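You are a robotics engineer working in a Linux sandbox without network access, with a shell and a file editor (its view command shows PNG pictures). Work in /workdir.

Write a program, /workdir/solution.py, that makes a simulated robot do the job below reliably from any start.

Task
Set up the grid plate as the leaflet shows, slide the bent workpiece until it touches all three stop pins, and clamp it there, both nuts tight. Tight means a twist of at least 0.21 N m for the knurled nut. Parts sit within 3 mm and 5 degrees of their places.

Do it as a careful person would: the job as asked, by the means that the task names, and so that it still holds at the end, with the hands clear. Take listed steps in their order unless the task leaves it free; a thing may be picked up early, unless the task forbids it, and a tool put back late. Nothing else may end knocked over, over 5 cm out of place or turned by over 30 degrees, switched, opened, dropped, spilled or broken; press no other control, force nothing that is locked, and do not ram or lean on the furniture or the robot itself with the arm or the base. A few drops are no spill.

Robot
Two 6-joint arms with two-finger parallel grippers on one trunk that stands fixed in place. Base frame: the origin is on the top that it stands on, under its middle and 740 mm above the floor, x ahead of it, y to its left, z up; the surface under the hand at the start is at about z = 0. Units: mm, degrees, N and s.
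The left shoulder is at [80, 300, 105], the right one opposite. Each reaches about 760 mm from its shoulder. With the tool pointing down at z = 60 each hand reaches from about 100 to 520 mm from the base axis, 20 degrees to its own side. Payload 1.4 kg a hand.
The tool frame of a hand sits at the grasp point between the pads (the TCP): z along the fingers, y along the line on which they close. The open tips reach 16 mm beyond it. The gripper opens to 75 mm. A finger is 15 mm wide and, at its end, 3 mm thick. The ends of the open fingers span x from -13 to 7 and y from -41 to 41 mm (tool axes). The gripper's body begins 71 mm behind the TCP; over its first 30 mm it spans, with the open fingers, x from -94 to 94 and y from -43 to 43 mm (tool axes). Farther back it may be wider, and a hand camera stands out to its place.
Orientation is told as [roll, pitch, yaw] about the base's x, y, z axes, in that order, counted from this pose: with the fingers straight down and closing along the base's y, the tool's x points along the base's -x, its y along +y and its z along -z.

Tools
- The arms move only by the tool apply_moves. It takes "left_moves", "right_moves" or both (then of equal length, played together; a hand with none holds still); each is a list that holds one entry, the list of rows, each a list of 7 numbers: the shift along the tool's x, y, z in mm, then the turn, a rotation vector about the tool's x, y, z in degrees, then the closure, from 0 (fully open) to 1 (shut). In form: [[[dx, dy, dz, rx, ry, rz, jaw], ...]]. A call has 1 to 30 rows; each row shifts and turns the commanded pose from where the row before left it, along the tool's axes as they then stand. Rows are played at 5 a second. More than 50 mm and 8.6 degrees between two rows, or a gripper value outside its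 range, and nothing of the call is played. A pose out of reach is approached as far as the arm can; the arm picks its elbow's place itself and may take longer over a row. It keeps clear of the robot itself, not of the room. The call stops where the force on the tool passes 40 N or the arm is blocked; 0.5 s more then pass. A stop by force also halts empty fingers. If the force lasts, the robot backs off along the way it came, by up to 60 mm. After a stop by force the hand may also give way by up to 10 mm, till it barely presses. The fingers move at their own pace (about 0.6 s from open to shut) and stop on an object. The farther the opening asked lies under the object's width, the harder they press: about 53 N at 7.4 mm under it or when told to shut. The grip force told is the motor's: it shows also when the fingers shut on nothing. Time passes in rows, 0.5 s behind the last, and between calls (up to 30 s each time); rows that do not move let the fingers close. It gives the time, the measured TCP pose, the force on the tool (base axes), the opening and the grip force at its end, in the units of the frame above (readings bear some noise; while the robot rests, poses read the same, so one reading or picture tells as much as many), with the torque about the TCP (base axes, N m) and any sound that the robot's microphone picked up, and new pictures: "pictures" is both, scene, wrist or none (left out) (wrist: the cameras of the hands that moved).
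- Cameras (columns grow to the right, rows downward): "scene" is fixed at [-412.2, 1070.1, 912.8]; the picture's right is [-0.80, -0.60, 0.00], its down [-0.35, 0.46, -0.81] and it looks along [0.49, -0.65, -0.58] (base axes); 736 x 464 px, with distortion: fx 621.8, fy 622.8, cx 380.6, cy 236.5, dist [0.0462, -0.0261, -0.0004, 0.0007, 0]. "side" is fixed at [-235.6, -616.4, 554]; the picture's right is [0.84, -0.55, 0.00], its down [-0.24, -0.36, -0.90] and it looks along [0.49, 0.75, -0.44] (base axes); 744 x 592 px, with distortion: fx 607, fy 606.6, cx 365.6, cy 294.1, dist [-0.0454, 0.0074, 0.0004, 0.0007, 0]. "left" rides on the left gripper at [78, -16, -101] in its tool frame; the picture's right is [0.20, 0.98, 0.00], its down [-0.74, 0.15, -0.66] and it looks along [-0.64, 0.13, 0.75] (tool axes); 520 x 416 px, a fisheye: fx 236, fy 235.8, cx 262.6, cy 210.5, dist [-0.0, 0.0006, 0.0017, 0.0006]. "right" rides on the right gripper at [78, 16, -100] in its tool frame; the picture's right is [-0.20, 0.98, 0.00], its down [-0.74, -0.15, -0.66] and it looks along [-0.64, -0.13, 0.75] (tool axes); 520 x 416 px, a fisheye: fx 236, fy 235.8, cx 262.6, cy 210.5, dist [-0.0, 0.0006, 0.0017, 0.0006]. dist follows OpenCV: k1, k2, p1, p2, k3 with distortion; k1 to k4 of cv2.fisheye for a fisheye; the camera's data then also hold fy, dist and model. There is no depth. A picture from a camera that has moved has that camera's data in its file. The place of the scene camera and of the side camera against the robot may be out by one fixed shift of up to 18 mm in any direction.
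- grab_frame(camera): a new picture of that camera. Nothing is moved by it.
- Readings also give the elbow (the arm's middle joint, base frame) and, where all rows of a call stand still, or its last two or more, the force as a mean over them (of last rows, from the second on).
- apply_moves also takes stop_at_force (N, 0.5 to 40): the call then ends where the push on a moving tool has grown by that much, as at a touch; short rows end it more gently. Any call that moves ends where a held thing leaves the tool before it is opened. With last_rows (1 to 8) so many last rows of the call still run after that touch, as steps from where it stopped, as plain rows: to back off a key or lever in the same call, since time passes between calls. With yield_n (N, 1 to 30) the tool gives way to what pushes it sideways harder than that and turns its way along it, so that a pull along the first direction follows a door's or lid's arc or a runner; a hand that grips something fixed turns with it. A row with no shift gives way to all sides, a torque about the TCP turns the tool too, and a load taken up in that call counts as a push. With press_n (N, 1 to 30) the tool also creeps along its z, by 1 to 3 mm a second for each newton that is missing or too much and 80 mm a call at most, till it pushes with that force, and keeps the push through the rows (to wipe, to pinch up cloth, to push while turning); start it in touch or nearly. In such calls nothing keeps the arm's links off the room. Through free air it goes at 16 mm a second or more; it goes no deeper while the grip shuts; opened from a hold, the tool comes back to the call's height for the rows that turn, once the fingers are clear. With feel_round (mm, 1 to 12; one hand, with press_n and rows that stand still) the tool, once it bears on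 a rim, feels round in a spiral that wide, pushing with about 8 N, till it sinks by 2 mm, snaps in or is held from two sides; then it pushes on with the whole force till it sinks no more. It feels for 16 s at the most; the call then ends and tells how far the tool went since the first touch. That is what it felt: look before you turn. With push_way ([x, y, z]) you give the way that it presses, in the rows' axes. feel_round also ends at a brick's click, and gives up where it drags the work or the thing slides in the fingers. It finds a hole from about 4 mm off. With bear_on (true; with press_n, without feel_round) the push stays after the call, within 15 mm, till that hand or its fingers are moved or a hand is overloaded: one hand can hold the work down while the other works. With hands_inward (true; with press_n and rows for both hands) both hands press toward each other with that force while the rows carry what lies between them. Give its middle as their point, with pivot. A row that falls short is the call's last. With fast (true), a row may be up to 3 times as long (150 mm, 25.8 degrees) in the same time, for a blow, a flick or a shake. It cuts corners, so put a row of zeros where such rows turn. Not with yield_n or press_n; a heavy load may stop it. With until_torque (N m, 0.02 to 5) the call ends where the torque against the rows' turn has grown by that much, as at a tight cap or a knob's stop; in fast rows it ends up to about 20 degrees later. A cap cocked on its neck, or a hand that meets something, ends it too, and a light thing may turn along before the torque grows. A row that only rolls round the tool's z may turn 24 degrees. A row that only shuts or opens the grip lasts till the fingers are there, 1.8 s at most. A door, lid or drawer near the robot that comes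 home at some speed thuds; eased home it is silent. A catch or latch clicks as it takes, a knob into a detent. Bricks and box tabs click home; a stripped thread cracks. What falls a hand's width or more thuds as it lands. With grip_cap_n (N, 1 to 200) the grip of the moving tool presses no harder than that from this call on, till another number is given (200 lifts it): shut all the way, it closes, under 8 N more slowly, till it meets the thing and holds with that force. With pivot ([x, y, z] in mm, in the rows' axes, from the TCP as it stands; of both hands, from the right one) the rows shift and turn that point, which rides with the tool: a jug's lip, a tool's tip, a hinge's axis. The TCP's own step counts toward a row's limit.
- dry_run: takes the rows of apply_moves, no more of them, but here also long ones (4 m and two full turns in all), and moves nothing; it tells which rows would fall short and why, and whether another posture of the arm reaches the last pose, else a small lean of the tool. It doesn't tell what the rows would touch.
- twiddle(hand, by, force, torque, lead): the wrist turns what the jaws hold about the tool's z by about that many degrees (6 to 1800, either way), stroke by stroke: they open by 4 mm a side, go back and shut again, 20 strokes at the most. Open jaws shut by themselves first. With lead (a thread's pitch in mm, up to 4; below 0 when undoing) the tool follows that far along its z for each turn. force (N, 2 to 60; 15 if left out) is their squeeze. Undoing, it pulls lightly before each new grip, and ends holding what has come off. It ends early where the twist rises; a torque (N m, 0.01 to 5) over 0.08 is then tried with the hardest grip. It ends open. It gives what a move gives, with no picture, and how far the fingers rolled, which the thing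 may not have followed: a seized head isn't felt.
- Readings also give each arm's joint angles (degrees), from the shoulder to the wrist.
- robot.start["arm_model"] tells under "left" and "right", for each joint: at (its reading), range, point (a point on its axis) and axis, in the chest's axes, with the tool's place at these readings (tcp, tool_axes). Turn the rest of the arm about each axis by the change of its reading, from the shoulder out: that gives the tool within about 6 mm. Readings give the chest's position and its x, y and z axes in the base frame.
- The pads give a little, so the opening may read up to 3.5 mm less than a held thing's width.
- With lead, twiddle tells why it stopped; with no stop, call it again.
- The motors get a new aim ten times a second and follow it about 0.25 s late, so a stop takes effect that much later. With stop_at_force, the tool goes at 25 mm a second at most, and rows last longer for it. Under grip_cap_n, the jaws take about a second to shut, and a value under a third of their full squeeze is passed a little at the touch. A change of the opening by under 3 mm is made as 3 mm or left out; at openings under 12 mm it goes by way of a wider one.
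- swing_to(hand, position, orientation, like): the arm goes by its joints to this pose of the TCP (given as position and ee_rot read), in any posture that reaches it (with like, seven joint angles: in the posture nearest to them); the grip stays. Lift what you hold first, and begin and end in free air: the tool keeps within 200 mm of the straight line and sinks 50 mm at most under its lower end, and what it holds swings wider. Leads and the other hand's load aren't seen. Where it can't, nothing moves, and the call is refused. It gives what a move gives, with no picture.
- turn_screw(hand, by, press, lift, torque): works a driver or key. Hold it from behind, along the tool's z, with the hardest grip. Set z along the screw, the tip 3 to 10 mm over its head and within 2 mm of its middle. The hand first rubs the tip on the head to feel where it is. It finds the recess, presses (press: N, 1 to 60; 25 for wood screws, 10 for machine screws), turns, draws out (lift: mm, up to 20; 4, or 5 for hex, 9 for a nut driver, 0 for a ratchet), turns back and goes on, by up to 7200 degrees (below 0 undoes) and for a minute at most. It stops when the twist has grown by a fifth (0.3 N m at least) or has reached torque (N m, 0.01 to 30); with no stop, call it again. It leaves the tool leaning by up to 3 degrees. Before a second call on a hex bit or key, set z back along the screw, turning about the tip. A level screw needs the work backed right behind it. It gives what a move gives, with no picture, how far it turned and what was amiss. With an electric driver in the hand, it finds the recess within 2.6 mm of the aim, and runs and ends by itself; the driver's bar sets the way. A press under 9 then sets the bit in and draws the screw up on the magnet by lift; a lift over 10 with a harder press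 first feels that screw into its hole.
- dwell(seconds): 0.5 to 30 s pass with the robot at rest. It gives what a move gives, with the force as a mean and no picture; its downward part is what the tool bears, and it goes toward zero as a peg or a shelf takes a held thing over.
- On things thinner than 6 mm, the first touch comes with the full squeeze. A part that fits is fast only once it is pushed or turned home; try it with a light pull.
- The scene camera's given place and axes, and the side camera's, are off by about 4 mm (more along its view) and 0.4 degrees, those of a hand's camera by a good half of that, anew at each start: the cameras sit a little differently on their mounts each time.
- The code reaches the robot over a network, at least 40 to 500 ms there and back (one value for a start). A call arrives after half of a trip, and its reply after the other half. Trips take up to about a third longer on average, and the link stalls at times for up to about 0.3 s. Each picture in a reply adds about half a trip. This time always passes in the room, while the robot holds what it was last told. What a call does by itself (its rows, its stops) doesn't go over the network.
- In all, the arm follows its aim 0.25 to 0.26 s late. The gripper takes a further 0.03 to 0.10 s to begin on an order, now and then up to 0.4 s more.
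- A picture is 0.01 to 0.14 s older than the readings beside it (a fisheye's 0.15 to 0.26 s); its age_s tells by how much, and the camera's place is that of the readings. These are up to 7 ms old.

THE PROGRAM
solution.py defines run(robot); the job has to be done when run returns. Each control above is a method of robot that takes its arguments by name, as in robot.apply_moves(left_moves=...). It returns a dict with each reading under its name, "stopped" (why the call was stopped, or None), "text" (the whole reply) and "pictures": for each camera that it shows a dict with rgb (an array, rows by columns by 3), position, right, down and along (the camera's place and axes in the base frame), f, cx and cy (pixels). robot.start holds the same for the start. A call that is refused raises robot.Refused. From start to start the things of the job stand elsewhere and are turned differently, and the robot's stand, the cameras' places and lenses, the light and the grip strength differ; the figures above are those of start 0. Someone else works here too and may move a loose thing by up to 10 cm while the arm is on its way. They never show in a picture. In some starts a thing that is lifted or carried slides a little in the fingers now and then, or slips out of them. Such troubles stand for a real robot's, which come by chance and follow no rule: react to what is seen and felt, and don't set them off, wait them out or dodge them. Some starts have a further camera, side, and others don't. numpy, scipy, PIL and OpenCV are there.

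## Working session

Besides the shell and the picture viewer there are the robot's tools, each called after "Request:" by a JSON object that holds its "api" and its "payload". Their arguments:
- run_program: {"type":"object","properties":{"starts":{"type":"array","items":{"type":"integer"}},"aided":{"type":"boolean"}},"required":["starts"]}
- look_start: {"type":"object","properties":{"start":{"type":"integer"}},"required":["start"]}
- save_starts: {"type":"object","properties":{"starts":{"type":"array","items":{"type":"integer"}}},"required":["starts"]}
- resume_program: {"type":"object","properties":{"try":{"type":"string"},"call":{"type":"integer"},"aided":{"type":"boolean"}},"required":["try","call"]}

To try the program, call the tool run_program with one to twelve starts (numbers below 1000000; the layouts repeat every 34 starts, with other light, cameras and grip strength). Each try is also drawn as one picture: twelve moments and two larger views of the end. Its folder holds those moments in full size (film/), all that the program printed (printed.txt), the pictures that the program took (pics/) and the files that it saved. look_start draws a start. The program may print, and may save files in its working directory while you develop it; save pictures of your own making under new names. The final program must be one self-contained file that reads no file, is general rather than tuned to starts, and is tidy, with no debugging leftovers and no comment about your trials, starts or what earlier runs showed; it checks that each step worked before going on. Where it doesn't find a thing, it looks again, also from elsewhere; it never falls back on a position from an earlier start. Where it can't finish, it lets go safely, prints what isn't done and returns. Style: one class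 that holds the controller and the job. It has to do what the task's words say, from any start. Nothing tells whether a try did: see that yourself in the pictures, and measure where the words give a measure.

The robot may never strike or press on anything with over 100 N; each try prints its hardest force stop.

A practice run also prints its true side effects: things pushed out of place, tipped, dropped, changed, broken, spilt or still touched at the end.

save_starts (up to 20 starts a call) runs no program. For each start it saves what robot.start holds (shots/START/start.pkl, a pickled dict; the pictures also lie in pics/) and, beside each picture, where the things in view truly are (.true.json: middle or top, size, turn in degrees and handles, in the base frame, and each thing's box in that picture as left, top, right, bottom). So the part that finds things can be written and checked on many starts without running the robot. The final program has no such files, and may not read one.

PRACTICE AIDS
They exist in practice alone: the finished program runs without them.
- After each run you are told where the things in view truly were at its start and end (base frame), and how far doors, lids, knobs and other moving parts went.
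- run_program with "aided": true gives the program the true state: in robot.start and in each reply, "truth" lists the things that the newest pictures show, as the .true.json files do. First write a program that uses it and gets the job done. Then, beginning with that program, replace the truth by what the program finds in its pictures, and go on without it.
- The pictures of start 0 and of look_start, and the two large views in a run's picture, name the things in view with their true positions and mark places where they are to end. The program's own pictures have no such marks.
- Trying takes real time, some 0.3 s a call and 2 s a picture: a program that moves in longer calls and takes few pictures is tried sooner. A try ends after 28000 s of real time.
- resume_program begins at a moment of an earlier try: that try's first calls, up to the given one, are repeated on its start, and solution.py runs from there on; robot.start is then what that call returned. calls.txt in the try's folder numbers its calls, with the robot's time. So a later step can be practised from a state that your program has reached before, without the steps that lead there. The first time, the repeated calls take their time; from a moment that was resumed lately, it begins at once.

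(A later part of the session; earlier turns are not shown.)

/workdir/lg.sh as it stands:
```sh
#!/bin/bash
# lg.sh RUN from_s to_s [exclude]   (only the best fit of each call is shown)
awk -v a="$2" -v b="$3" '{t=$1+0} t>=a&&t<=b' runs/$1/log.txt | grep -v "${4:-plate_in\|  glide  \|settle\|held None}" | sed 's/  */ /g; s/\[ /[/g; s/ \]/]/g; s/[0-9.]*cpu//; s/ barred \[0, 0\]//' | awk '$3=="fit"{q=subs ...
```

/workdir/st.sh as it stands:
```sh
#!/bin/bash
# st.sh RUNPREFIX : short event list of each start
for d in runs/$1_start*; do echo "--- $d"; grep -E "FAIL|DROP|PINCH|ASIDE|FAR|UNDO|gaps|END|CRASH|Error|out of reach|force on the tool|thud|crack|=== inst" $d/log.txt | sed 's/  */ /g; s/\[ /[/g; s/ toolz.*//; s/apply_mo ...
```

```bash
cd /workdir; N=26 ./st.sh 038; grep -h "twist_tight" runs/038_start{104,37}/log.txt | cut -c1-200
```

```text
--- runs/038_start104
[188s pad C3] [235s pad E3] [286s pad D2] [317s pin B3] [350s pin C4] [379s pin E4] 
385s #179 FAR right cost 5.6 at [-64.6 45.2 24.3] [447s workpiece D3] 
476s #233 gaps 54 [-0.39, -0.41, -0.8] [509s sleeve C1] 
522s #257 INSPECT FAILED sleeve 0.33 [420.2 -22.2 9.5] t90 y45 [555s sleeve E1] 
559s #276 PINCH strap right cost 5.1 w 24 
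581s #290 ASIDE [513.4 -339.3 61.8] [605s strap C1] [641s strap E1] 
653s #340 INSPECT FAILED sleeve 0.60 [293. 283.5 9.4] t90 y120 
668s #347 INSPECT FAILED sleeve 0.58 [381. -350.1 9.4] t90 y15 [696s nut C1] 
747s #397 GO FAILED right [17.3 13.6 6.4 -18. -0.1 27.9] [-23.7 7.5 14.5 -27.2 -0.5 8.9] 
749s #399 PUT FAILED E1 grip [-1.6 0. 23. ] 
753s #401 DROPPED [317.1 -419.4 168.6] 
758s #403 INSPECT FAILED nut 0.18 [776.7 -147.9 6. ] t180 y180 
776s #411 INSPECT FAILED sleeve 0.40 [380.6 -449.8 8.5] t0 y0 [814s nut E1] 
816s #439 gaps 103 [-0.37, -0.58, -0.88] 
1215s #573 gaps 110 [-0.59, -0.49, -0.71] 
1238s #590 UNDO C1 0.2:-1.3/-0.14 0.2:-2.2/-0.30 0.5:-2.9/-0.38 1.5:-3.0/-0.39 2.4:-3.0/-0.45 3.6:-2.8/-0.38 4 
1258s #609 UNDO E1 0.5:-0.9/-0.16 0.6:-1.8/-0.20 1.4:-2.1/-0.28 2.3:-2.2/-0.19 3.2:-2.4/-0.27 4.9:-1.7/-0.20 6 
1265s #613 END cpu 123 rss 491 views 113 
--- runs/038_start138
[196s pad C3] [245s pad E3] [298s pad D2] [333s pin B3] [365s pin C4] [397s pin E4] 
403s #176 FAR right cost 5.6 at [-64.6 45.2 24.3] [470s workpiece D3] 
501s #229 gaps 54 [-0.63, -0.84, -0.77] [537s sleeve C1] 
551s #253 INSPECT FAILED sleeve 0.27 [412.5 -23.1 9.5] t90 y30 [590s sleeve E1] 
595s #275 INSPECT FAILED strap 0.66 [670.1 -333.2 4.9] t0 y-60 [651s strap C1] [692s strap E1] 
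707s #346 INSPECT FAILED sleeve 0.76 [224.5 -476.8 9.5] t90 y90 [737s nut C1] [804s nut E1] 
808s #404 gaps 91 [-0.75, -1.01, -0.91] 
1209s #531 gaps 98 [-0.82, -1.07, -0.83] 
1235s #548 UNDO C1 0.2:-1.3/-0.19 0.5:-2.1/-0.29 0.9:-2.6/-0.43 1.5:-3.0/-0.39 2.6:-2.9/-0.50 3.8:-2.7/-0.37 5 
1259s #567 UNDO E1 0.2:-1.4/-0.31 0.8:-1.8/-0.30 1.8:-1.8/-0.36 2.8:-1.8/-0.32 3.6:-2.0/-0.33 4.2:-2.3/-0.28 5 
1267s #571 END cpu 113 rss 484 views 101 
--- runs/038_start177
[185s pad C3] [243s pad E3] [316s pad D2] 
333s #136 GO FAILED left [-56.4 11.7 11.3 -37.5 -1.8 -3.3] [-38.5 19.2 -2.3 -37.7 -1.1 -0.5] 
335s #138 PUT FAILED B3 grip [7.7 0. 38.9] 
340s #140 DROPPED [377.6 49.3 175.8] [374s pin B3] [412s pin C4] [452s pin E4] 
464s #208 FAR right cost 1.7 at [-28.9 44. 27.2] [525s workpiece D3] 
555s #261 gaps 61 [0.15, -1.2, -0.79] 
593s #274 GO FAILED left [-68.5 17.8 -1.4 -20.4 5.1 52.7] [-79.7 -8.7 21.7 -31.6 -8. -86.5] 
595s #276 PUT FAILED C1 grip [1.5 0. 19.2] 
600s #278 DROPPED [147.2 6.3 205.9] 
634s #291 GO FAILED right [54.1 16.4 4.4 -14.8 7.7 -53.1] [-52.8 5. 22. -25.8 -0.4 -1.7] 
636s #293 PUT FAILED C1 grip [-2.3 -0. 20. ] 
640s #295 DROPPED [197.3 -491.7 148.4] 
673s #306 INSPECT FAILED nut 0.32 [232.4 303. 14.7] t90 y-90 [738s sleeve C1] 
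771s #352 INSPECT FAILED nut 0.21 [224.6 -382.1 11. ] t0 y0 
879s #393 INSPECT FAILED nut 0.17 [296.4 -62.6 36.7] t90 y15 [918s sleeve E1] 
949s #449 PINCH strap right cost 4.0 w 29 
989s #468 PUT FAILED None grip [13.7 -0.2 27.9] 
1000s #476 ASIDE [269.9 -336.1 61.9] [1061s strap C1] [1096s strap E1] [1135s nut C1] [1170s nut E1] 
1174s #582 gaps 128 [0.17, -1.12, -0.72] 
1577s #719 gaps 135 [0.15, -1.02, -0.65] 
1602s #736 UNDO C1 0.5:-1.1/-0.18 1.5:-1.1/-0.13 2.3:-1.3/-0.19 3.3:-1.2/-0.20 4.0:-1.5/-0.22 4.7:-1.8/-0.20 5 
1624s #755 UNDO E1 0.3:-1.4/-0.11 1.1:-1.3/-0.25 1.4:-2.0/-0.22 2.2:-2.2/-0.30 2.9:-2.5/-0.34 3.7:-2.7/-0.41 4 
1633s #759 END cpu 177 rss 492 views 138 
--- runs/038_start37
[198s pad C3] [305s pad E3] [395s pad D2] [429s pin B3] [455s pin C4] [531s pin E4] [578s workpiece D3] 
613s #288 gaps 66 [-0.47, -0.95, -0.49] [648s sleeve C1] [696s sleeve E1] [804s strap C1] [859s strap E1] [892s nut C1] 
899s #557 PINCH nut left cost 7.0 w 44 
966s #572 ASIDE [161.7 522.7 62.2] [999s nut E1] 
1004s #598 gaps 99 [-0.46, -0.87, -0.4] 
1431s #753 gaps 106 [-0.33, -1.0, -0.45] 
1458s #772 UNDO C1 0.5:-1.0/-0.21 0.9:-1.5/-0.39 1.3:-2.1/-0.42 1.9:-2.5/-0.38 2.8:-2.6/-0.44 3.7:-2.6/-0.46 5 
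1482s #793 UNDO E1 0.3:-1.3/-0.19 0.5:-2.2/-0.21 0.7:-2.9/-0.34 1.7:-2.8/-0.36 2.4:-3.0/-0.40 3.6:-2.8/-0.38 4 
1493s #797 END cpu 153 rss 533 views 109 
--- runs/038_start46
[188s pad C3] [218s pad E3] [348s pad D2] [387s pin B3] [446s pin C4] [484s pin E4] [529s workpiece D3] 
571s #259 gaps 58 [-0.83, -0.87, -0.53] [617s sleeve C1] [658s sleeve E1] [704s strap C1] [790s strap E1] [834s nut C1] [877s nut E1] 
881s #428 gaps 88 [-1.22, -0.64, -0.28] 
1272s #557 gaps 95 [-0.88, -0.44, 0.01] 
1297s #576 UNDO C1 0.2:-1.2/-0.28 0.7:-1.7/-0.26 1.7:-1.7/-0.31 2.6:-1.7/-0.32 3.3:-2.0/-0.33 3.9:-2.4/-0.36 5 
1318s #595 UNDO E1 0.1:-1.2/-0.32 0.3:-2.0/-0.25 0.9:-2.4/-0.34 1.4:-3.0/-0.40 2.3:-3.0/-0.43 3.5:-2.8/-0.49 3 
1330s #600 END cpu 123 rss 495 views 98 
--- runs/038_start79
[188s pad C3] 
228s #87 right joints allow a turn about the tool's z of: [50.0, 0.0] stopped in row 2 (right hand): the force 
229s #87 glide stopped in row 2 (right hand): the force on the tool changed by as much as was asked; the comma 
232s #89 ASIDE [390.3 53.8 107.6] 
243s #92 INSPECT FAILED pad 0.86 [375.1 36.5 83.8] t0 y0 
292s #135 PUT FAILED E3 grip [-22.5 -2.7 41.9] 
319s #149 SITS FAILED pad [353s pad E3] 
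365s #176 PINCH pad left cost 2.2 w 39 
400s #189 ASIDE [261.9 180.8 64. ] 
500s #260 SEAT FAILED pad 10 lean 53 (-0.9,0.1>-2.7) (-2.4,0.5>-2.0) (0.2,-1.7>-3.8) (1.2,1.8>-0.2) (-4.1,-0.7 
500s #260 PUT FAILED D2 grip [19.4 0.4 25.7] [529s pad D2] [558s pin B3] 
603s #310 PUT FAILED C4 grip [16.4 -0.2 40.7] [617s pin C4] [659s pin E4] [701s workpiece D3] 
729s #386 gaps 74 [-0.2, -0.4, 0.08] [768s sleeve C1] 
792s #416 INSPECT FAILED sleeve 0.18 [292.7 206.1 9.4] t90 y45 
818s #426 INSPECT FAILED sleeve 0.59 [284.3 336.4 9.4] t90 y135 
868s #443 INSPECT FAILED nut 0.33 [108.4 117.1 14.7] t90 y-45 
887s #449 INSPECT FAILED nut 0.59 [71. 456.4 14.7] t90 y45 
958s #478 INSPECT FAILED sleeve 0.29 [398.9 -120.6 30.5] t0 y0 
973s #484 INSPECT FAILED nut 0.23 [175.6 -322.4 14.7] t90 y105 
981s #488 INSPECT FAILED sleeve 0.27 [406.2 -232.3 31.4] t90 y60 
988s #490 GO FAILED right [141.1 37.6 -11.7 -7.1 -40.4 -28.2] [6.3 58.7 -48. -65.4 -5.9 -48.3] 
1039s #506 INSPECT FAILED sleeve 0.19 [168.6 449.5 9.5] t90 y90 
1083s #520 INSPECT FAILED nut 0.66 [159.6 156.4 14.7] t90 y-90 
1096s #524 INSPECT FAILED sleeve 0.22 [394. -121.9 31.4] t90 y0 
1119s #531 INSPECT FAILED sleeve 0.19 [232.2 103.8 9.4] t90 y15 
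1142s #541 INSPECT FAILED sleeve 0.32 [288.5 -358.2 8.5] t0 y0 

1010s #496 twist_tight True h 0.0 0.0/-0.19 2.1/0.25 3.4/0.33 3.8/0.36 4.0/0.41 4.3/0.47 4.2/0.45 4.5/0.51 4.4/0.51 4.7/0.66 0.3/-0.20
1195s #556 twist_tight True h 0.0 0.0/-0.14 2.1/0.16 3.3/0.32 3.7/0.29 3.6/0.42 3.6/0.36 4.0/0.55 4.3/0.44 4.3/0.48 4.6/0.46 4.4/0.54 5.0/0.55 0.3/-0.11
1210s #568 twist_tight True h 0.0 0.0/-0.18 2.4/0.24 3.7/0.54 4.8/0.62 0.3/-0.07
1183s #645 twist_tight False h 0.7 0.0/-0.11 2.0/0.18 3.0/0.23 3.3/0.35 0.1/-0.07
1208s #666 twist_tight True h 0.0 0.0/-0.09 1.9/0.28 3.1/0.25 3.7/0.48 3.1/0.46 3.8/0.55 4.1/0.45 3.9/0.45 3.1/0.38 3.3/0.35 3.4/0.49 3.9/0.50 4.1/0.46 4.4/0.54 4.5/0.51 4.4/0.57 4.7/0.72 0.2/-0.03
1385s #716 twist_tight False h 0.7 0.0/0.03 1.9/0.19 1.7/0.20 2.2/0.22 0.2/0.00
1406s #733 twist_tight True h 0.0 0.0/-0.23 2.3/0.19 3.1/0.24 4.2/0.40 4.1/0.55 4.3/0.30 4.4/0.39 3.8/0.44 4.0/0.38 3.8/0.36 4.2/0.41 4.5/0.50 4.8/0.55 0.4/-0.11
1424s #748 twist_tight True h 0.0 0.0/-0.15 1.9/0.21 3.4/0.33 4.5/0.60 5.3/0.68 0.5/-0.18
```

```bash
cd /workdir && grep -h UNDO runs/038_start*/log.txt | cut -c1-260; W=200 ./lg.sh 038_start79 186 262 | grep -v "  fit"
```

```text
1238s #590 UNDO C1 0.2:-1.3/-0.14 0.2:-2.2/-0.30 0.5:-2.9/-0.38 1.5:-3.0/-0.39 2.4:-3.0/-0.45 3.6:-2.8/-0.38 4.6:-2.8/-0.35 5.4:-2.9/-0.35 6.8:-2.6/-0.35 7.8:-2.6/-0.29 9.1:-2.3/-0.29 10.1:-2.3/-0.30
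1258s #609 UNDO E1 0.5:-0.9/-0.16 0.6:-1.8/-0.20 1.4:-2.1/-0.28 2.3:-2.2/-0.19 3.2:-2.4/-0.27 4.9:-1.7/-0.20 6.0:-1.5/-0.12 7.3:-1.2/-0.09 8.3:-1.2/-0.11 8.8:-1.7/-0.10 9.7:-1.7/-0.10 10.3:-2.0/-0.25
1235s #548 UNDO C1 0.2:-1.3/-0.19 0.5:-2.1/-0.29 0.9:-2.6/-0.43 1.5:-3.0/-0.39 2.6:-2.9/-0.50 3.8:-2.7/-0.37 5.0:-2.5/-0.31 5.8:-2.6/-0.34 7.1:-2.3/-0.44 8.3:-2.2/-0.33 9.2:-2.3/-0.28 10.2:-2.3/-0.25
1259s #567 UNDO E1 0.2:-1.4/-0.31 0.8:-1.8/-0.30 1.8:-1.8/-0.36 2.8:-1.8/-0.32 3.6:-2.0/-0.33 4.2:-2.3/-0.28 5.2:-2.4/-0.28 6.7:-1.8/-0.23 8.0:-1.5/-0.33 8.7:-1.7/-0.24 9.7:-1.8/-0.24 10.4:-2.0/-0.28
1602s #736 UNDO C1 0.5:-1.1/-0.18 1.5:-1.1/-0.13 2.3:-1.3/-0.19 3.3:-1.2/-0.20 4.0:-1.5/-0.22 4.7:-1.8/-0.20 5.4:-2.1/-0.30 5.9:-2.6/-0.31 7.1:-2.4/-0.48 7.7:-2.8/-0.38 8.3:-3.1/-0.50 9.1:-3.3/-0.47
1624s #755 UNDO E1 0.3:-1.4/-0.11 1.1:-1.3/-0.25 1.4:-2.0/-0.22 2.2:-2.2/-0.30 2.9:-2.5/-0.34 3.7:-2.7/-0.41 4.2:-3.2/-0.44 5.2:-3.1/-0.47 6.1:-3.3/-0.48 7.7:-2.6/-0.47 8.8:-2.5/-0.42 9.5:-2.8/-0.43
1458s #772 UNDO C1 0.5:-1.0/-0.21 0.9:-1.5/-0.39 1.3:-2.1/-0.42 1.9:-2.5/-0.38 2.8:-2.6/-0.44 3.7:-2.6/-0.46 5.1:-2.3/-0.38 6.2:-2.1/-0.33 7.4:-1.9/-0.33 8.1:-2.3/-0.36 9.1:-2.2/-0.32 10.3:-2.0/-0.28
1482s #793 UNDO E1 0.3:-1.3/-0.19 0.5:-2.2/-0.21 0.7:-2.9/-0.34 1.7:-2.8/-0.36 2.4:-3.0/-0.40 3.6:-2.8/-0.38 4.0:-3.4/-0.37 5.8:-2.7/-0.45 6.8:-2.6/-0.30 8.2:-2.2/-0.32 9.8:-1.6/-0.21 10.1:-2.3/-0.24
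1297s #576 UNDO C1 0.2:-1.2/-0.28 0.7:-1.7/-0.26 1.7:-1.7/-0.31 2.6:-1.7/-0.32 3.3:-2.0/-0.33 3.9:-2.4/-0.36 5.1:-2.2/-0.41 5.5:-2.7/-0.36 6.9:-2.2/-0.44 7.8:-2.3/-0.29 8.6:-2.6/-0.33 10.0:-2.1/-0.29
1318s #595 UNDO E1 0.1:-1.2/-0.32 0.3:-2.0/-0.25 0.9:-2.4/-0.34 1.4:-3.0/-0.40 2.3:-3.0/-0.43 3.5:-2.8/-0.49 3.9:-3.4/-0.43 5.6:-2.7/-0.49 6.1:-3.2/-0.38 7.6:-2.7/-0.45 8.5:-2.8/-0.35 9.5:-2.9/-0.43
188s #73 fit v23 pad q=0.78 [0.1 -0.1 0.1 0.4 -0.5 0. -0.] at [345.3 -121.2 30.]
188s #73 offset 23 [0.2 0.3 0.1 0.7 -0.1 0.]
188s #73 sits pad
188s #73 === installed pad C3
200s #76 identify [24] pad 0.86 [375.6 40.7 21.5] t0 y-0 | pad 0.53 [378.8 35.8 12.8] t90 y119 
200s #76 plan pad right cost 6.7 stop None [375.5 40.7 0.] axis [0. 0. 1.] toolz [0.1 -0. -1.] q [45. 50. -35. -18. -6. -59.] skew 0 
216s #79 fit v25 pad q=0.90 [0.8 -1.8 0.8 -0.1 0. 0.1 -0.2] at [376.4 38.9 22.4]
222s #84 grasp True w 27.8 [6. -5.6 29.8]
228s #87 apply_moves | right joints allow a turn about the tool's z of: [50.0, 0.0] stopped in row 2 (right hand): the force on the tool changed by as much as was asked; the commanded pose now lies on
229s #87 glide stopped in row 2 (right hand): the force on the tool changed by as much as was asked; the commanded pose now lies on the row's line, as far along as the tool got [0.2 -0.5 62.3] F [-5.7
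232s #89 ASIDE [390.3 53.8 107.6]
243s #92 identify [26] 
243s #92 recognise [26] 
243s #92 INSPECT FAILED pad 0.86 [375.1 36.5 83.8] t0 y0
247s #94 identify [27] pad 0.65 [37.4 67.9 17.8] t71 y145 | pad 0.65 [36.4 69.5 21.5] t0 y0 
254s #96 identify [27, 28] pad 0.58 [36.4 69.5 21.5] t0 y0 | pad 0.45 [37.2 68.2 18.2] t72 y167 
```

```bash
cd /workdir && grep -E "recognise|^[0-9]+s #[0-9]+ plate" runs/038_start79/log.txt | cut -c1-900 | head -8; cat src/f_find.py
```

```text
135s #49  recognise [0, 1, 2, 3, 4, 5, 6, 7, 8, 9, 10, 11, 12, 13, 14, 15, 16, 17, 18, 19] pad 0.75 [508.1 -68.2  21.5] t0 y0 | pad 0.72 [375.   40.1  21.5] t0 y0 | nut 0.70 [ 249.4 -282.8    6. ] t180 y180 | workpiece 0.68 [ 345.7 -398.9    1. ] t0 y-75 | strap 0.61 [ 614.  -344.5    4.9] t180 y-75 | strap 0.60 [ 663.  -266.     4.9] t0 y15 | nut 0.59 [141.2 307.5  11. ] t0 y0 | pad 0.56 [34.1 70.8 12.8] t90 y90 | pin 0.55 [ 179.8 -118.9   35. ] t0 y0 | pin 0.49 [156.  221.2  35. ] t0 y0 | sleeve 0.46 [ 597.6 -473.7    9.4] t90 y0 | pin 0.40 [344.1  72.7  35. ] t0 y0 | sleeve 0.21 [ 604.5 -225.5    9.4] t90 y75 | pin 0.19 [ 872.  -229.6   27.4] t45 y105 | sleeve 0.18 [172.3 314.4   9.4] t90 y165 9.2cpu
135s #49 plate [ 372.9 -148.9   22. ] -44.85380627013173 [6, 9] 1 1 44cpu
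243s #92  recognise [26]  0.3cpu
322s #151  recognise [35] pad 0.67 [ 413.9 -199.1   34.8] t90 y-90 0.2cpu
362s #174  recognise [40] pad 0.60 [209.  140.8  12.8] t90 y105 0.2cpu
776s #411  recognise [81] nut 0.32 [253.1 445.1  14.7] t90 y-165 0.4cpu
788s #414  recognise [82] sleeve 0.28 [177.1 337.    8.5] t0 y0 0.4cpu
792s #416  recognise [83] sleeve 0.39 [292.7 206.1   9.4] t90 y45 | nut 0.36 [159.  160.   14.7] t90 y-135 0.3cpu

    # ---- Finding things

    def bare(self, view, but=None):
        """A picture without the robot, the leaflet and the parts that are known."""
        shapes = MAST + self.leaflet
        for arm, q in view.others:
            shapes += arm_solids(arm.side, q + arm.errors[:6])[:3 if arm is view.arm else None]
        pieces = [piece for part in self.parts if part is not but for piece in part_pieces(part)]
        pieces += [place(self.plate, GRID[name] + lathe((3, 0), (3, STUD_HEIGHT))) for name in STUDS]
        out = masked(view, shade_of(view, shapes) | cover(view, pieces, 3))
        darker = cv2.morphologyEx(cv2.GaussianBlur(view.light, (0, 0), 1), cv2.MORPH_BLACKHAT, np.ones((61, 61)))
        on_plate = cover(view, [place(shape.at, box(-shape.half, shape.half)) for shape in FEET + [self.plate_solid()]])
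        out.tints = {"black": tint(view, "black") * np.where(on_plate, ramp(darker, 0.5, 0.9), 1)}
        return out

    def supports(self, but=None):
        """The solids on which a part could come to rest."""
        return self.rack + [self.plate_solid()] + [
            part_solids(part)[0] for part in self.parts if part is not but and part.home and part.kind in (PAD, WORKPIECE)]

    def trials(self, kind, view, point, leaning):
        """Poses in which a picture would show a part at a point, each with a handicap for being unlikely."""
        turns = [(stance[:3, :3], 0.01 * k + 0.005 * cost * bool(k)) for k, (stance, cost) in enumerate(kind.stances)]
        if leaning:
            axes, tilts = ([Y], (25, 45, 65, 115, 135)) if kind.closing is None else ([X, -X, Y, -Y], (18,))
            turns += [(turn(axis, tilt), 0.06) for axis in axes for tilt in tilts]
        floors = {0.0} | {round(shape.at[2, 3] + shape.half[2]) for shape in self.supports() if gap(shape, point[None])[0] < 45}
        out = []
        for rotation, handicap in turns:
            even = kind.closing is None and abs(rotation[2, 2]) > 0.99
            for turned in turn(Z, np.arange(0, 360, 360 if even else 15)) @ rotation:
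                lowest = (kind.corners @ turned[2]).min()
                out += [(turned, floor - lowest, handicap) for floor in floors]
        if kind in (PAD, PIN) and PLATE_TOP in floors:
            out.append((np.eye(3), PLATE_TOP - PEG_LENGTH, -0.02))
        return [(pose(turned, cast(view, point - view.camera[:3, 3], z + turned[2] @ kind.middle) - turned @ kind.middle), handicap)
                for turned, z, handicap in out]

    def stands(self, part):
        """Whether a part could be at a pose: on free ground, not inside anything, and borne by something."""
        corners, centre, supports = place(part.at, part.kind.corners), middle(part), self.supports()
        lowest = corners[:, 2].min()
        if (centre[:2] < MAP_LOW).any() or (centre[:2] > MAP_HIGH).any() or not on_map(self.ground.view(np.uint8), centre[None])[0]:
            return False
        if abs(lowest - PLATE_TOP + PEG_LENGTH) < 1 and part.kind in (PAD, PIN):
            return np.linalg.norm(place(self.plate, HOLES) - centre * (X + Y) - PLATE_TOP * Z, axis=1).min() < 8
        under = np.array([[*centre[:2], lowest - 1]])
        bearers = [shape for shape in supports if not (part.kind.colour == "black" and shape in self.rack)]
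        return (min(gap(shape, corners[corners[:, 2] > lowest + 4]).min() for shape in supports) > -4
                and (lowest < 2 or min(gap(shape, under)[0] for shape in bearers) < 0))

    def explain(self, views, kinds, point, leaning=False):
        """The kinds and poses that explain what the pictures show at a point, as parts with a score, best first."""
        def worth(view):
            sight = point - view.camera[:3, 3]
            around = project(view, point + dots((-0.4, 0, 0.4), (-0.4, 0, 0.4)) * kinds[0].size)
            return sample(view.free.astype(np.float32), around).mean() ** 2 * np.maximum(-sight[2], 0) / np.linalg.norm(sight) ** 2.5

        views = sorted(views, key=worth, reverse=True)[:4]
        views = [view for view in views if worth(view) >= 0.3 * worth(views[0])]
        out = []
        for kind in kinds:
            poses, handicaps = zip(*self.trials(kind, views[0], point, leaning))
            out += [new_part(kind, at, score - handicap) for score, at, handicap in zip(*match(views, kind, point, poses), handicaps)]
        return filter(self.stands, sorted(out, key=lambda guess: -guess.score))

    def spots(self, views, colours, cells):
        """For each colour, the points at which the pictures agree on a patch of it, the clearest first."""
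        out = {colour: [] for colour in colours}
        ground = on_map(self.ground.view(np.uint8), cells) > 0
        plate, rack = (on_map(footprint(shapes, 6).view(np.uint8), cells) > 0 for shapes in (FEET + [self.plate_solid()], self.rack))
        allowed = {"black": ~rack, "steel": ~grown(plate | rack, 12)}
        for level in LEVELS:
            points = cells + level * Z
            mean = overhead(views, points, colours + ["mat"])
            for colour in colours:
                size = 9.0 if colour == "steel" else 1.3
                shown = mean[colour] * ramp(mean["mat"], 0.6, 0.35) * ground * allowed.get(colour, 1)
                peak = cv2.GaussianBlur(shown, (0, 0), size) - cv2.GaussianBlur(shown, (0, 0), 4 * size)
                found = (peak > 0.17 + 0.25 * plate * (colour == "black")) & (peak == cv2.dilate(peak, disc(6 * size)))
                out[colour] += zip(peak[found], points[found])
        return {colour: [point for _, point in sorted(found, key=lambda entry: -entry[0])] for colour, found in out.items()}

    def recognise(self, views, kinds, cells=CELLS, but=None):
        """Parts that the pictures show and that are not known yet, of some kinds and their like in colour, best first."""
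        views, found = [self.bare(view, but) for view in views], []
        for colour, points in self.spots(views, list(dict.fromkeys(kind.colour for kind in kinds)), cells).items():
            like, left = [kind for kind in KINDS if kind.colour == colour], views
            for point in points[:20]:
                if not any(sample(view.free * tint(view, colour), project(view, point[None]))[0] > 0.2 for view in left):
                    continue
                guess = next(self.explain(left, like, point), None)
                if colour != "black" and (guess is None or guess.score < 0.45):
                    guess = next(self.explain(left, like, point, True), None)
                if guess and guess.score > 0.15:
                    found.append(guess)
                    left = [masked(view, cover(view, part_pieces(guess), 3)) for view in left]
        return sorted(found, key=lambda guess: -guess.score)

    def map_bench(self, views):
        """Finds where the bench is clear, the leaflet, the rack, the bin, and the ground on which parts can be."""
        low, high = (overhead(views, CELLS + level * Z, ("mat", "white", "black", "brass")) for level in LEVELS)
        self.clear = np.minimum(low["mat"], high["mat"]) > SOME_MAT
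        fixed = MAST[:1] + FEET + [self.plate_solid()]
        known = footprint(fixed, 8)
        self.leaflet = find_leaflet((low["mat"] > SOME_MAT) | known, low["white"]) or self.leaflet
        self.rack = find_rack(ramp(high["black"], 0.55, 0.95) * ~known) or self.rack
        self.bin = grown(opened(low["brass"] > 0.5, 32), 24) & ~self.clear
        self.known = footprint(fixed + self.rack + self.leaflet, 12)
        large = [island for island, _, length in islands(opened(~self.clear & ~self.known, 8)) if length > 260]
        self.ground = ~grown(np.any(large + [self.bin], 0), 12) & ~footprint(MAST[:1] + self.leaflet, 6)

    def map_around(self, views, point):
        """Clears the map round a point where near pictures show bare bench."""
        cells = cells_near(point, 130)
        seen = np.all([overhead(views, cells + level * Z, ["mat"])["mat"] > SOME_MAT for level in LEVELS], 0)
        columns, rows = ((cells[seen, :2] - MAP_LOW) / CELL).round().astype(int).T
        self.clear[rows, columns] = True
        self.map_clutter()

    def map_clutter(self, height=CLUTTER_HEIGHT):
        """Takes all that is neither clear nor known for an obstacle, but for the open floor behind the robot."""
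        self.known |= footprint([shape for part in self.parts for shape in part_solids(part)], 14)
        rest = opened(~self.clear & ~self.known & (self.ground | (CELLS[..., 0] > BEHIND)), 4)
        self.furniture = self.leaflet + self.rack + [patch(rest, height), patch(self.bin, BIN_HEIGHT)]
```

```bash
cd /workdir && python show.py 038_start79 24c 25c 26 27 && cat show.py | head -30; W=260 ./lg.sh 038_start79 200 232
```

```text
"""show.py run 61 62f ... : crops round the fitted part (or 'f' full picture) of logged views"""
exec(open('/workdir/dev_off.py').read())
KIND={k.name:k for k in (PAD,PIN,SLEEVE,NUT,STRAP,WORKPIECE)}
run=sorted(glob.glob(f'/workdir/runs/{sys.argv[1]}*'))[0]; L=pickle.load(open(run+'/views.pkl','rb')); ims=[]
for a in sys.argv[2:]:
    n=int(a.rstrip('fc')); d=L[n]; rgb=bright(cv2.imdecode(d['rgb'],1)); v=Record(rgb=rgb,lens=d['lens'],free=np.ones(rgb.shape[:2],bool))
    c,h=np.array([262,170.]),75
    if d['fits']:
        name,a0,a1,q,v.camera=d['fits'][-1]; P=project(v,place(a1,KIND[name].corners)); c=(P.min(0)+P.max(0))/2; h=np.ptp(P,axis=0).max()*.6+22
    if a[-1]=='f': c,h=np.array([262,208.]),240
    if a[-1]=='c': c,h=np.array([262,170.]),90
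    S=400; k=S/2/h; im=cv2.warpAffine(rgb,np.array([[k,0,S/2-k*c[0]],[0,k,S/2-k*c[1]]]),(S,S),flags=cv2.INTER_CUBIC)
    for name,a0,a1,q,v.camera in d['fits'][-1:]:
        for _,_,pix,_ in outline(v,KIND[name],a1):
            for p in (pix-c)*k+S/2: cv2.circle(im,(int(p[0]*8),int(p[1]*8)),7,(255,0,255),-1,cv2.LINE_AA,3)
    cv2.putText(im,f"v{n} {d['hand']} {d['t']:.0f}s "+(f'q{q:.2f}' if d['fits'] else ''),(3,12),0,.45,(255,255,0)); ims.append(im)
save('/workdir/tmp/a.png',tile(ims,min(4,len(ims))))
200s #76 identify [24] pad 0.86 [375.6 40.7 21.5] t0 y-0 | pad 0.53 [378.8 35.8 12.8] t90 y119 
200s #76 plan pad right cost 6.7 stop None [375.5 40.7 0.] axis [0. 0. 1.] toolz [0.1 -0. -1.] q [45. 50. -35. -18. -6. -59.] skew 0 
216s #79 fit v25 pad q=0.90 [0.8 -1.8 0.8 -0.1 0. 0.1 -0.2] at [376.4 38.9 22.4]
222s #84 grasp True w 27.8 [6. -5.6 29.8]
228s #87 apply_moves | right joints allow a turn about the tool's z of: [50.0, 0.0] stopped in row 2 (right hand): the force on the tool changed by as much as was asked; the commanded pose now lies on the row's line, as far along as the tool got
229s #87 glide stopped in row 2 (right hand): the force on the tool changed by as much as was asked; the commanded pose now lies on the row's line, as far along as the tool got [0.2 -0.5 62.3] F [-5.7 -3.4 -3.3] w 27.8
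232s #89 ASIDE [390.3 53.8 107.6]
```

View /workdir/tmp/a.png

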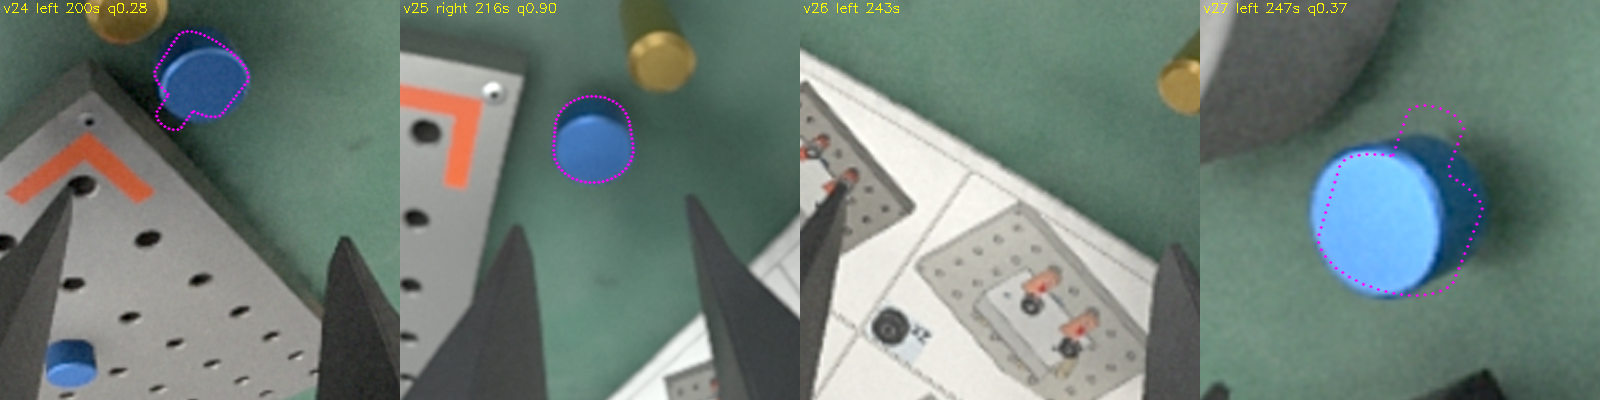

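```bash
cd /workdir && awk '{t=$1+0} t>=200 && t<=232' runs/038_start79/log.txt | cut -c1-330; sed -n 78,90p runs/038_start79/calls.txt | cut -c1-250; ls runs/038_start79/film
```

```text
200s #76  identify [24] pad 0.86 [375.6  40.7  21.5] t0 y-0 | pad 0.53 [378.8  35.8  12.8] t90 y119 0.3cpu
200s #76 plan pad  right cost 6.7 stop None [375.5  40.7   0. ] axis [0. 0. 1.] toolz [ 0.1 -0.  -1. ] q [ 45.  50. -35. -18.  -6. -59.] skew 0 barred [0, 0] 2.1cpu
216s #79   fit v25 pad q=0.90 [ 0.8 -1.8  0.8 -0.1  0.   0.1 -0.2] at [376.4  38.9  22.4]
220s #83   settle False [-1.7 -2.   4.7]
222s #84 grasp True w 27.8 [ 6.  -5.6 29.8]
224s #85   glide  [  2.8   2.6 -12.3] F [-5.  -4.8 -3.3] w 27.8
224s #85 plan pad held None barred [0, 0] 0.0cpu
224s #85 plan pad held None barred [0, 0] 0.0cpu
224s #85 plan pad held None barred [0, 0] 0.0cpu
224s #85 plan pad held None barred [0, 0] 0.0cpu
224s #85 plan pad held None barred [0, 0] 0.0cpu
224s #85 plan pad held None barred [0, 0] 0.0cpu
224s #85 plan pad held None barred [0, 0] 0.0cpu
224s #85 plan pad held None barred [0, 0] 0.0cpu
224s #85 plan pad held None barred [0, 0] 0.0cpu
224s #85 plan pad held None barred [0, 0] 0.0cpu
224s #85 plan pad held None barred [0, 0] 0.0cpu
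224s #85 plan pad held None barred [0, 0] 0.0cpu
224s #85 plan pad held None barred [0, 0] 0.0cpu
224s #85 plan pad held None barred [0, 0] 0.0cpu
224s #85 plan pad held None barred [0, 0] 0.0cpu
224s #85 plan pad held None barred [0, 0] 0.0cpu
224s #85 plan pad held None barred [0, 0] 0.0cpu
224s #85 plan pad held None barred [0, 0] 0.0cpu
224s #85 plan pad held None barred [0, 0] 0.0cpu
224s #85 plan pad held None barred [0, 0] 0.0cpu
224s #85 plan pad held None barred [0, 0] 0.0cpu
224s #85 plan pad held None barred [0, 0] 0.0cpu
224s #85 plan pad held None barred [0, 0] 0.0cpu
224s #85 plan pad held None barred [0, 0] 0.0cpu
224s #85 plan pad held None barred [0, 0] 0.0cpu
224s #85 plan pad held None barred [0, 0] 0.0cpu
224s #85 plan pad held None barred [0, 0] 0.0cpu
224s #85 plan pad held None barred [0, 0] 0.0cpu
224s #85 plan pad held None barred [0, 0] 0.0cpu
224s #85 plan pad held None barred [0, 0] 0.0cpu
224s #85 plan pad held None barred [0, 0] 0.0cpu
224s #85 plan pad held None barred [0, 0] 0.0cpu
224s #85 plan pad held None barred [0, 0] 0.0cpu
224s #85 plan pad held None barred [0, 0] 0.0cpu
224s #85 plan pad held None barred [0, 0] 0.0cpu
224s #85 plan pad held None barred [0, 0] 0.0cpu
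224s #85 plan pad held None barred [0, 0] 0.0cpu
224s #85 plan pad held None barred [0, 0] 0.0cpu
224s #85 plan pad held None barred [0, 0] 0.0cpu
224s #85 plan pad held None barred [0, 0] 0.0cpu
224s #85 plan pad held None barred [0, 0] 0.0cpu
224s #85 plan pad held None barred [0, 0] 0.0cpu
224s #85 plan pad held None barred [0, 0] 0.0cpu
224s #85 plan pad held None barred [0, 0] 0.0cpu
224s #85 plan pad held None barred [0, 0] 0.0cpu
224s #85 plan pad held None barred [0, 0] 0.0cpu
224s #85 plan pad held None barred [0, 0] 0.0cpu
224s #85 plan pad held None barred [0, 0] 0.0cpu
224s #85 plan pad held None barred [0, 0] 0.0cpu
224s #85 plan pad held None barred [0, 0] 0.0cpu
224s #85 plan pad held None barred [0, 0] 0.0cpu
224s #85 plan pad held None barred [0, 0] 0.0cpu
224s #85 plan pad held None barred [0, 0] 0.0cpu
224s #85 plan pad held None barred [0, 0] 0.0cpu
224s #85 plan pad held None barred [0, 0] 0.0cpu
224s #85 plan pad held None barred [0, 0] 0.0cpu
224s #85 plan pad held None barred [0, 0] 0.0cpu
224s #85 plan pad held None barred [0, 0] 0.0cpu
224s #85 plan pad held None barred [0, 0] 0.0cpu
224s #85 plan pad held None barred [0, 0] 0.0cpu
224s #85 plan pad held None barred [0, 0] 0.0cpu
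224s #85 plan pad held None barred [0, 0] 0.0cpu
224s #85 plan pad held None barred [0, 0] 0.0cpu
224s #85 plan pad held None barred [0, 0] 0.0cpu
224s #85 plan pad held None barred [0, 0] 0.0cpu
224s #85 plan pad held None barred [0, 0] 0.0cpu
224s #85 plan pad held None barred [0, 0] 0.0cpu
224s #85 plan pad held None barred [0, 0] 0.0cpu
224s #85 plan pad held None barred [0, 0] 0.0cpu
224s #85 plan pad held None barred [0, 0] 0.0cpu
224s #85 plan pad held None barred [0, 0] 0.0cpu
224s #85 plan pad held None barred [0, 0] 0.0cpu
224s #85 plan pad held None barred [0, 0] 0.0cpu
224s #85 plan pad held None barred [0, 0] 0.0cpu
224s #85 plan pad held None barred [0, 0] 0.0cpu
224s #85 plan pad held None barred [0, 0] 0.0cpu
224s #85 plan pad held None barred [0, 0] 0.0cpu
224s #85 plan pad held None barred [0, 0] 0.0cpu
224s #85 plan pad held None barred [0, 0] 0.0cpu
224s #85 plan pad held None barred [0, 0] 0.0cpu
224s #85 plan pad held None barred [0, 0] 0.0cpu
224s #85 plan pad held None barred [0, 0] 0.0cpu
224s #85 plan pad held None barred [0, 0] 0.0cpu
224s #85 plan pad held None barred [0, 0] 0.0cpu
224s #85 plan pad held None barred [0, 0] 0.0cpu
224s #85 plan pad held None barred [0, 0] 0.0cpu
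224s #85 plan pad held None barred [0, 0] 0.0cpu
224s #85 plan pad held None barred [0, 0] 0.0cpu
224s #85 plan pad held None barred [0, 0] 0.0cpu
224s #85 plan pad held None barred [0, 0] 0.0cpu
224s #85 plan pad held None barred [0, 0] 0.0cpu
224s #85 plan pad held None barred [0, 0] 0.0cpu
224s #85 plan pad held None barred [0, 0] 0.0cpu
224s #85 plan pad held None barred [0, 0] 0.0cpu
224s #85 plan pad held None barred [0, 0] 0.0cpu
224s #85 plan pad held None barred [0, 0] 0.0cpu
224s #85 plan pad held None barred [0, 0] 0.0cpu
224s #85 plan pad held None barred [0, 0] 0.0cpu
224s #85 plan pad held None barred [0, 0] 0.0cpu
224s #85 plan pad held None barred [0, 0] 0.0cpu
224s #85 plan pad held None barred [0, 0] 0.0cpu
224s #85 plan pad held None barred [0, 0] 0.0cpu
224s #85 plan pad held None barred [0, 0] 0.0cpu
224s #85 plan pad held None barred [0, 0] 0.0cpu
224s #85 plan pad held None barred [0, 0] 0.0cpu
224s #85 plan pad held None barred [0, 0] 0.0cpu
224s #85 plan pad held None barred [0, 0] 0.0cpu
224s #85 plan pad held None barred [0, 0] 0.0cpu
224s #85 plan pad held None barred [0, 0] 0.0cpu
224s #85 plan pad held None barred [0, 0] 0.0cpu
224s #85 plan pad held None barred [0, 0] 0.0cpu
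224s #85 plan pad held None barred [0, 0] 0.0cpu
224s #85 plan pad held None barred [0, 0] 0.0cpu
224s #85 plan pad held None barred [0, 0] 0.0cpu
224s #85 plan pad held None barred [0, 0] 0.0cpu
224s #85 plan pad held None barred [0, 0] 0.0cpu
224s #85 plan pad held None barred [0, 0] 0.0cpu
224s #85 plan pad held None barred [0, 0] 0.0cpu
224s #85 plan pad held None barred [0, 0] 0.0cpu
224s #85 plan pad held None barred [0, 0] 0.0cpu
224s #85 plan pad held None barred [0, 0] 0.0cpu
224s #85 plan pad held None barred [0, 0] 0.0cpu
224s #85 plan pad held None barred [0, 0] 0.0cpu
224s #85 plan pad held None barred [0, 0] 0.0cpu
224s #85 plan pad held None barred [0, 0] 0.0cpu
224s #85 plan pad held None barred [0, 0] 0.0cpu
224s #85 plan pad held None barred [0, 0] 0.0cpu
224s #85 plan pad held None barred [0, 0] 0.0cpu
224s #85 plan pad held None barred [0, 0] 0.0cpu
224s #85 plan pad held None barred [0, 0] 0.0cpu
224s #85 plan pad held None barred [0, 0] 0.0cpu
224s #85 plan pad held None barred [0, 0] 0.0cpu
224s #85 plan pad held None barred [0, 0] 0.0cpu
224s #85 plan pad held None barred [0, 0] 0.0cpu
224s #85 plan pad held None barred [0, 0] 0.0cpu
224s #85 plan pad held None barred [0, 0] 0.0cpu
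224s #85 plan pad held None barred [0, 0] 0.0cpu
224s #85 plan pad held None barred [0, 0] 0.0cpu
224s #85 plan pad held None barred [0, 0] 0.0cpu
224s #85 plan pad held None barred [0, 0] 0.0cpu
224s #85 plan pad held None barred [0, 0] 0.0cpu
224s #85 plan pad held None barred [0, 0] 0.0cpu
224s #85 plan pad held None barred [0, 0] 0.0cpu
224s #85 plan pad held None barred [0, 0] 0.0cpu
224s #85 plan pad held None barred [0, 0] 0.0cpu
224s #85 plan pad held None barred [0, 0] 0.0cpu
224s #85 plan pad held None barred [0, 0] 0.0cpu
224s #85 plan pad held None barred [0, 0] 0.0cpu
224s #85 plan pad held None barred [0, 0] 0.0cpu
224s #85 plan pad held None barred [0, 0] 0.0cpu
224s #85 plan pad held None barred [0, 0] 0.0cpu
224s #85 plan pad held None barred [0, 0] 0.0cpu
224s #85 plan pad held None barred [0, 0] 0.0cpu
224s #85 plan pad held None barred [0, 0] 0.0cpu
224s #85 plan pad held None barred [0, 0] 0.0cpu
224s #85 plan pad held None barred [0, 0] 0.0cpu
224s #85 plan pad held None barred [0, 0] 0.0cpu
224s #85 plan pad held None barred [0, 0] 0.0cpu
224s #85 plan pad held None barred [0, 0] 0.0cpu
224s #85 plan pad held None barred [0, 0] 0.0cpu
224s #85 plan pad held None barred [0, 0] 0.0cpu
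224s #85 plan pad held None barred [0, 0] 0.0cpu
224s #85 plan pad held None barred [0, 0] 0.0cpu
224s #85 plan pad held None barred [0, 0] 0.0cpu
224s #85 plan pad held None barred [0, 0] 0.0cpu
224s #85 plan pad held None barred [0, 0] 0.0cpu
224s #85 plan pad held None barred [0, 0] 0.0cpu
224s #85 plan pad held None barred [0, 0] 0.0cpu
224s #85 plan pad held None barred [0, 0] 0.0cpu
224s #85 plan pad held None barred [0, 0] 0.0cpu
224s #85 plan pad held None barred [0, 0] 0.0cpu
224s #85 plan pad held None barred [0, 0] 0.0cpu
224s #85 plan pad held None barred [0, 0] 0.0cpu
224s #85 plan pad held None barred [0, 0] 0.0cpu
224s #85 plan pad held None barred [0, 0] 0.0cpu
224s #85 plan pad held None barred [0, 0] 0.0cpu
224s #85 plan pad held None barred [0, 0] 0.0cpu
224s #85 plan pad held None barred [0, 0] 0.0cpu
224s #85 plan pad held None barred [0, 0] 0.0cpu
224s #85 plan pad held None barred [0, 0] 0.0cpu
224s #85 plan pad held None barred [0, 0] 0.0cpu
224s #85 plan pad held None barred [0, 0] 0.0cpu
224s #85 plan pad held None barred [0, 0] 0.0cpu
224s #85 plan pad held None barred [0, 0] 0.0cpu
224s #85 plan pad held None barred [0, 0] 0.0cpu
224s #85 plan pad held None barred [0, 0] 0.0cpu
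224s #85 plan pad held None barred [0, 0] 0.0cpu
224s #85 plan pad held None barred [0, 0] 0.0cpu
224s #85 plan pad held None barred [0, 0] 0.0cpu
224s #85 plan pad held None barred [0, 0] 0.0cpu
224s #85 plan pad held None barred [0, 0] 0.0cpu
224s #85 plan pad held None barred [0, 0] 0.0cpu
224s #85 plan pad held None barred [0, 0] 0.0cpu
224s #85 plan pad held None barred [0, 0] 0.0cpu
224s #85 plan pad held None barred [0, 0] 0.0cpu
224s #85 plan pad held None barred [0, 0] 0.0cpu
224s #85 plan pad held None barred [0, 0] 0.0cpu
224s #85 plan pad held None barred [0, 0] 0.0cpu
224s #85 plan pad held None barred [0, 0] 0.0cpu
224s #85 plan pad held None barred [0, 0] 0.0cpu
224s #85 plan pad held None barred [0, 0] 0.0cpu
224s #85 plan pad held None barred [0, 0] 0.0cpu
224s #85 plan pad held None barred [0, 0] 0.0cpu
224s #85 plan pad held None barred [0, 0] 0.0cpu
224s #85 plan pad held None barred [0, 0] 0.0cpu
224s #85 plan pad held None barred [0, 0] 0.0cpu
224s #85 plan pad held None barred [0, 0] 0.0cpu
224s #85 plan pad held None barred [0, 0] 0.0cpu
224s #85 plan pad held None barred [0, 0] 0.0cpu
224s #85 plan pad held None barred [0, 0] 0.0cpu
224s #85 plan pad held None barred [0, 0] 0.0cpu
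224s #85 plan pad held None barred [0, 0] 0.0cpu
224s #85 plan pad held None barred [0, 0] 0.0cpu
224s #85 plan pad held None barred [0, 0] 0.0cpu
224s #85 plan pad held None barred [0, 0] 0.0cpu
224s #85 plan pad held None barred [0, 0] 0.0cpu
224s #85 plan pad held None barred [0, 0] 0.0cpu
224s #85 plan pad held None barred [0, 0] 0.0cpu
224s #85 plan pad held None barred [0, 0] 0.0cpu
224s #85 plan pad held None barred [0, 0] 0.0cpu
224s #85 plan pad held None barred [0, 0] 0.0cpu
224s #85 plan pad held None barred [0, 0] 0.0cpu
224s #85 plan pad held None barred [0, 0] 0.0cpu
224s #85 plan pad held None barred [0, 0] 0.0cpu
224s #85 plan pad held None barred [0, 0] 0.0cpu
224s #85 plan pad held None barred [0, 0] 0.0cpu
228s #87 apply_moves | right joints allow a turn about the tool's z of: [50.0, 0.0] stopped in row 2 (right hand): the force on the tool changed by as much as was asked; the commanded pose now lies on the row's line, as far along as the tool got
229s #87   glide stopped in row 2 (right hand): the force on the tool changed by as much as was asked; the commanded pose now lies on the row's line, as far along as the tool got [ 0.2 -0.5 62.3] F [-5.7 -3.4 -3.3] w 27.8
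232s #89 ASIDE [390.3  53.8 107.6]
78 215.7 s apply_moves
79 215.7 s grab_frame
80 217.6 s apply_moves
81 218.4 s apply_moves
82 219.2 s apply_moves
83 220.0 s apply_moves
84 222.2 s apply_moves
85 223.6 s apply_moves
86 227.7 s apply_moves
87 228.8 s apply_moves
88 230.6 s apply_moves
89 231.9 s apply_moves
90 237.7 s apply_moves
00_0s.png
01_43s.png
02_83s.png
03_128s.png
04_187s.png
05_284s.png
06_362s.png
07_500s.png
08_622s.png
09_854s.png
10_1015s.png
11_1164s.png
```

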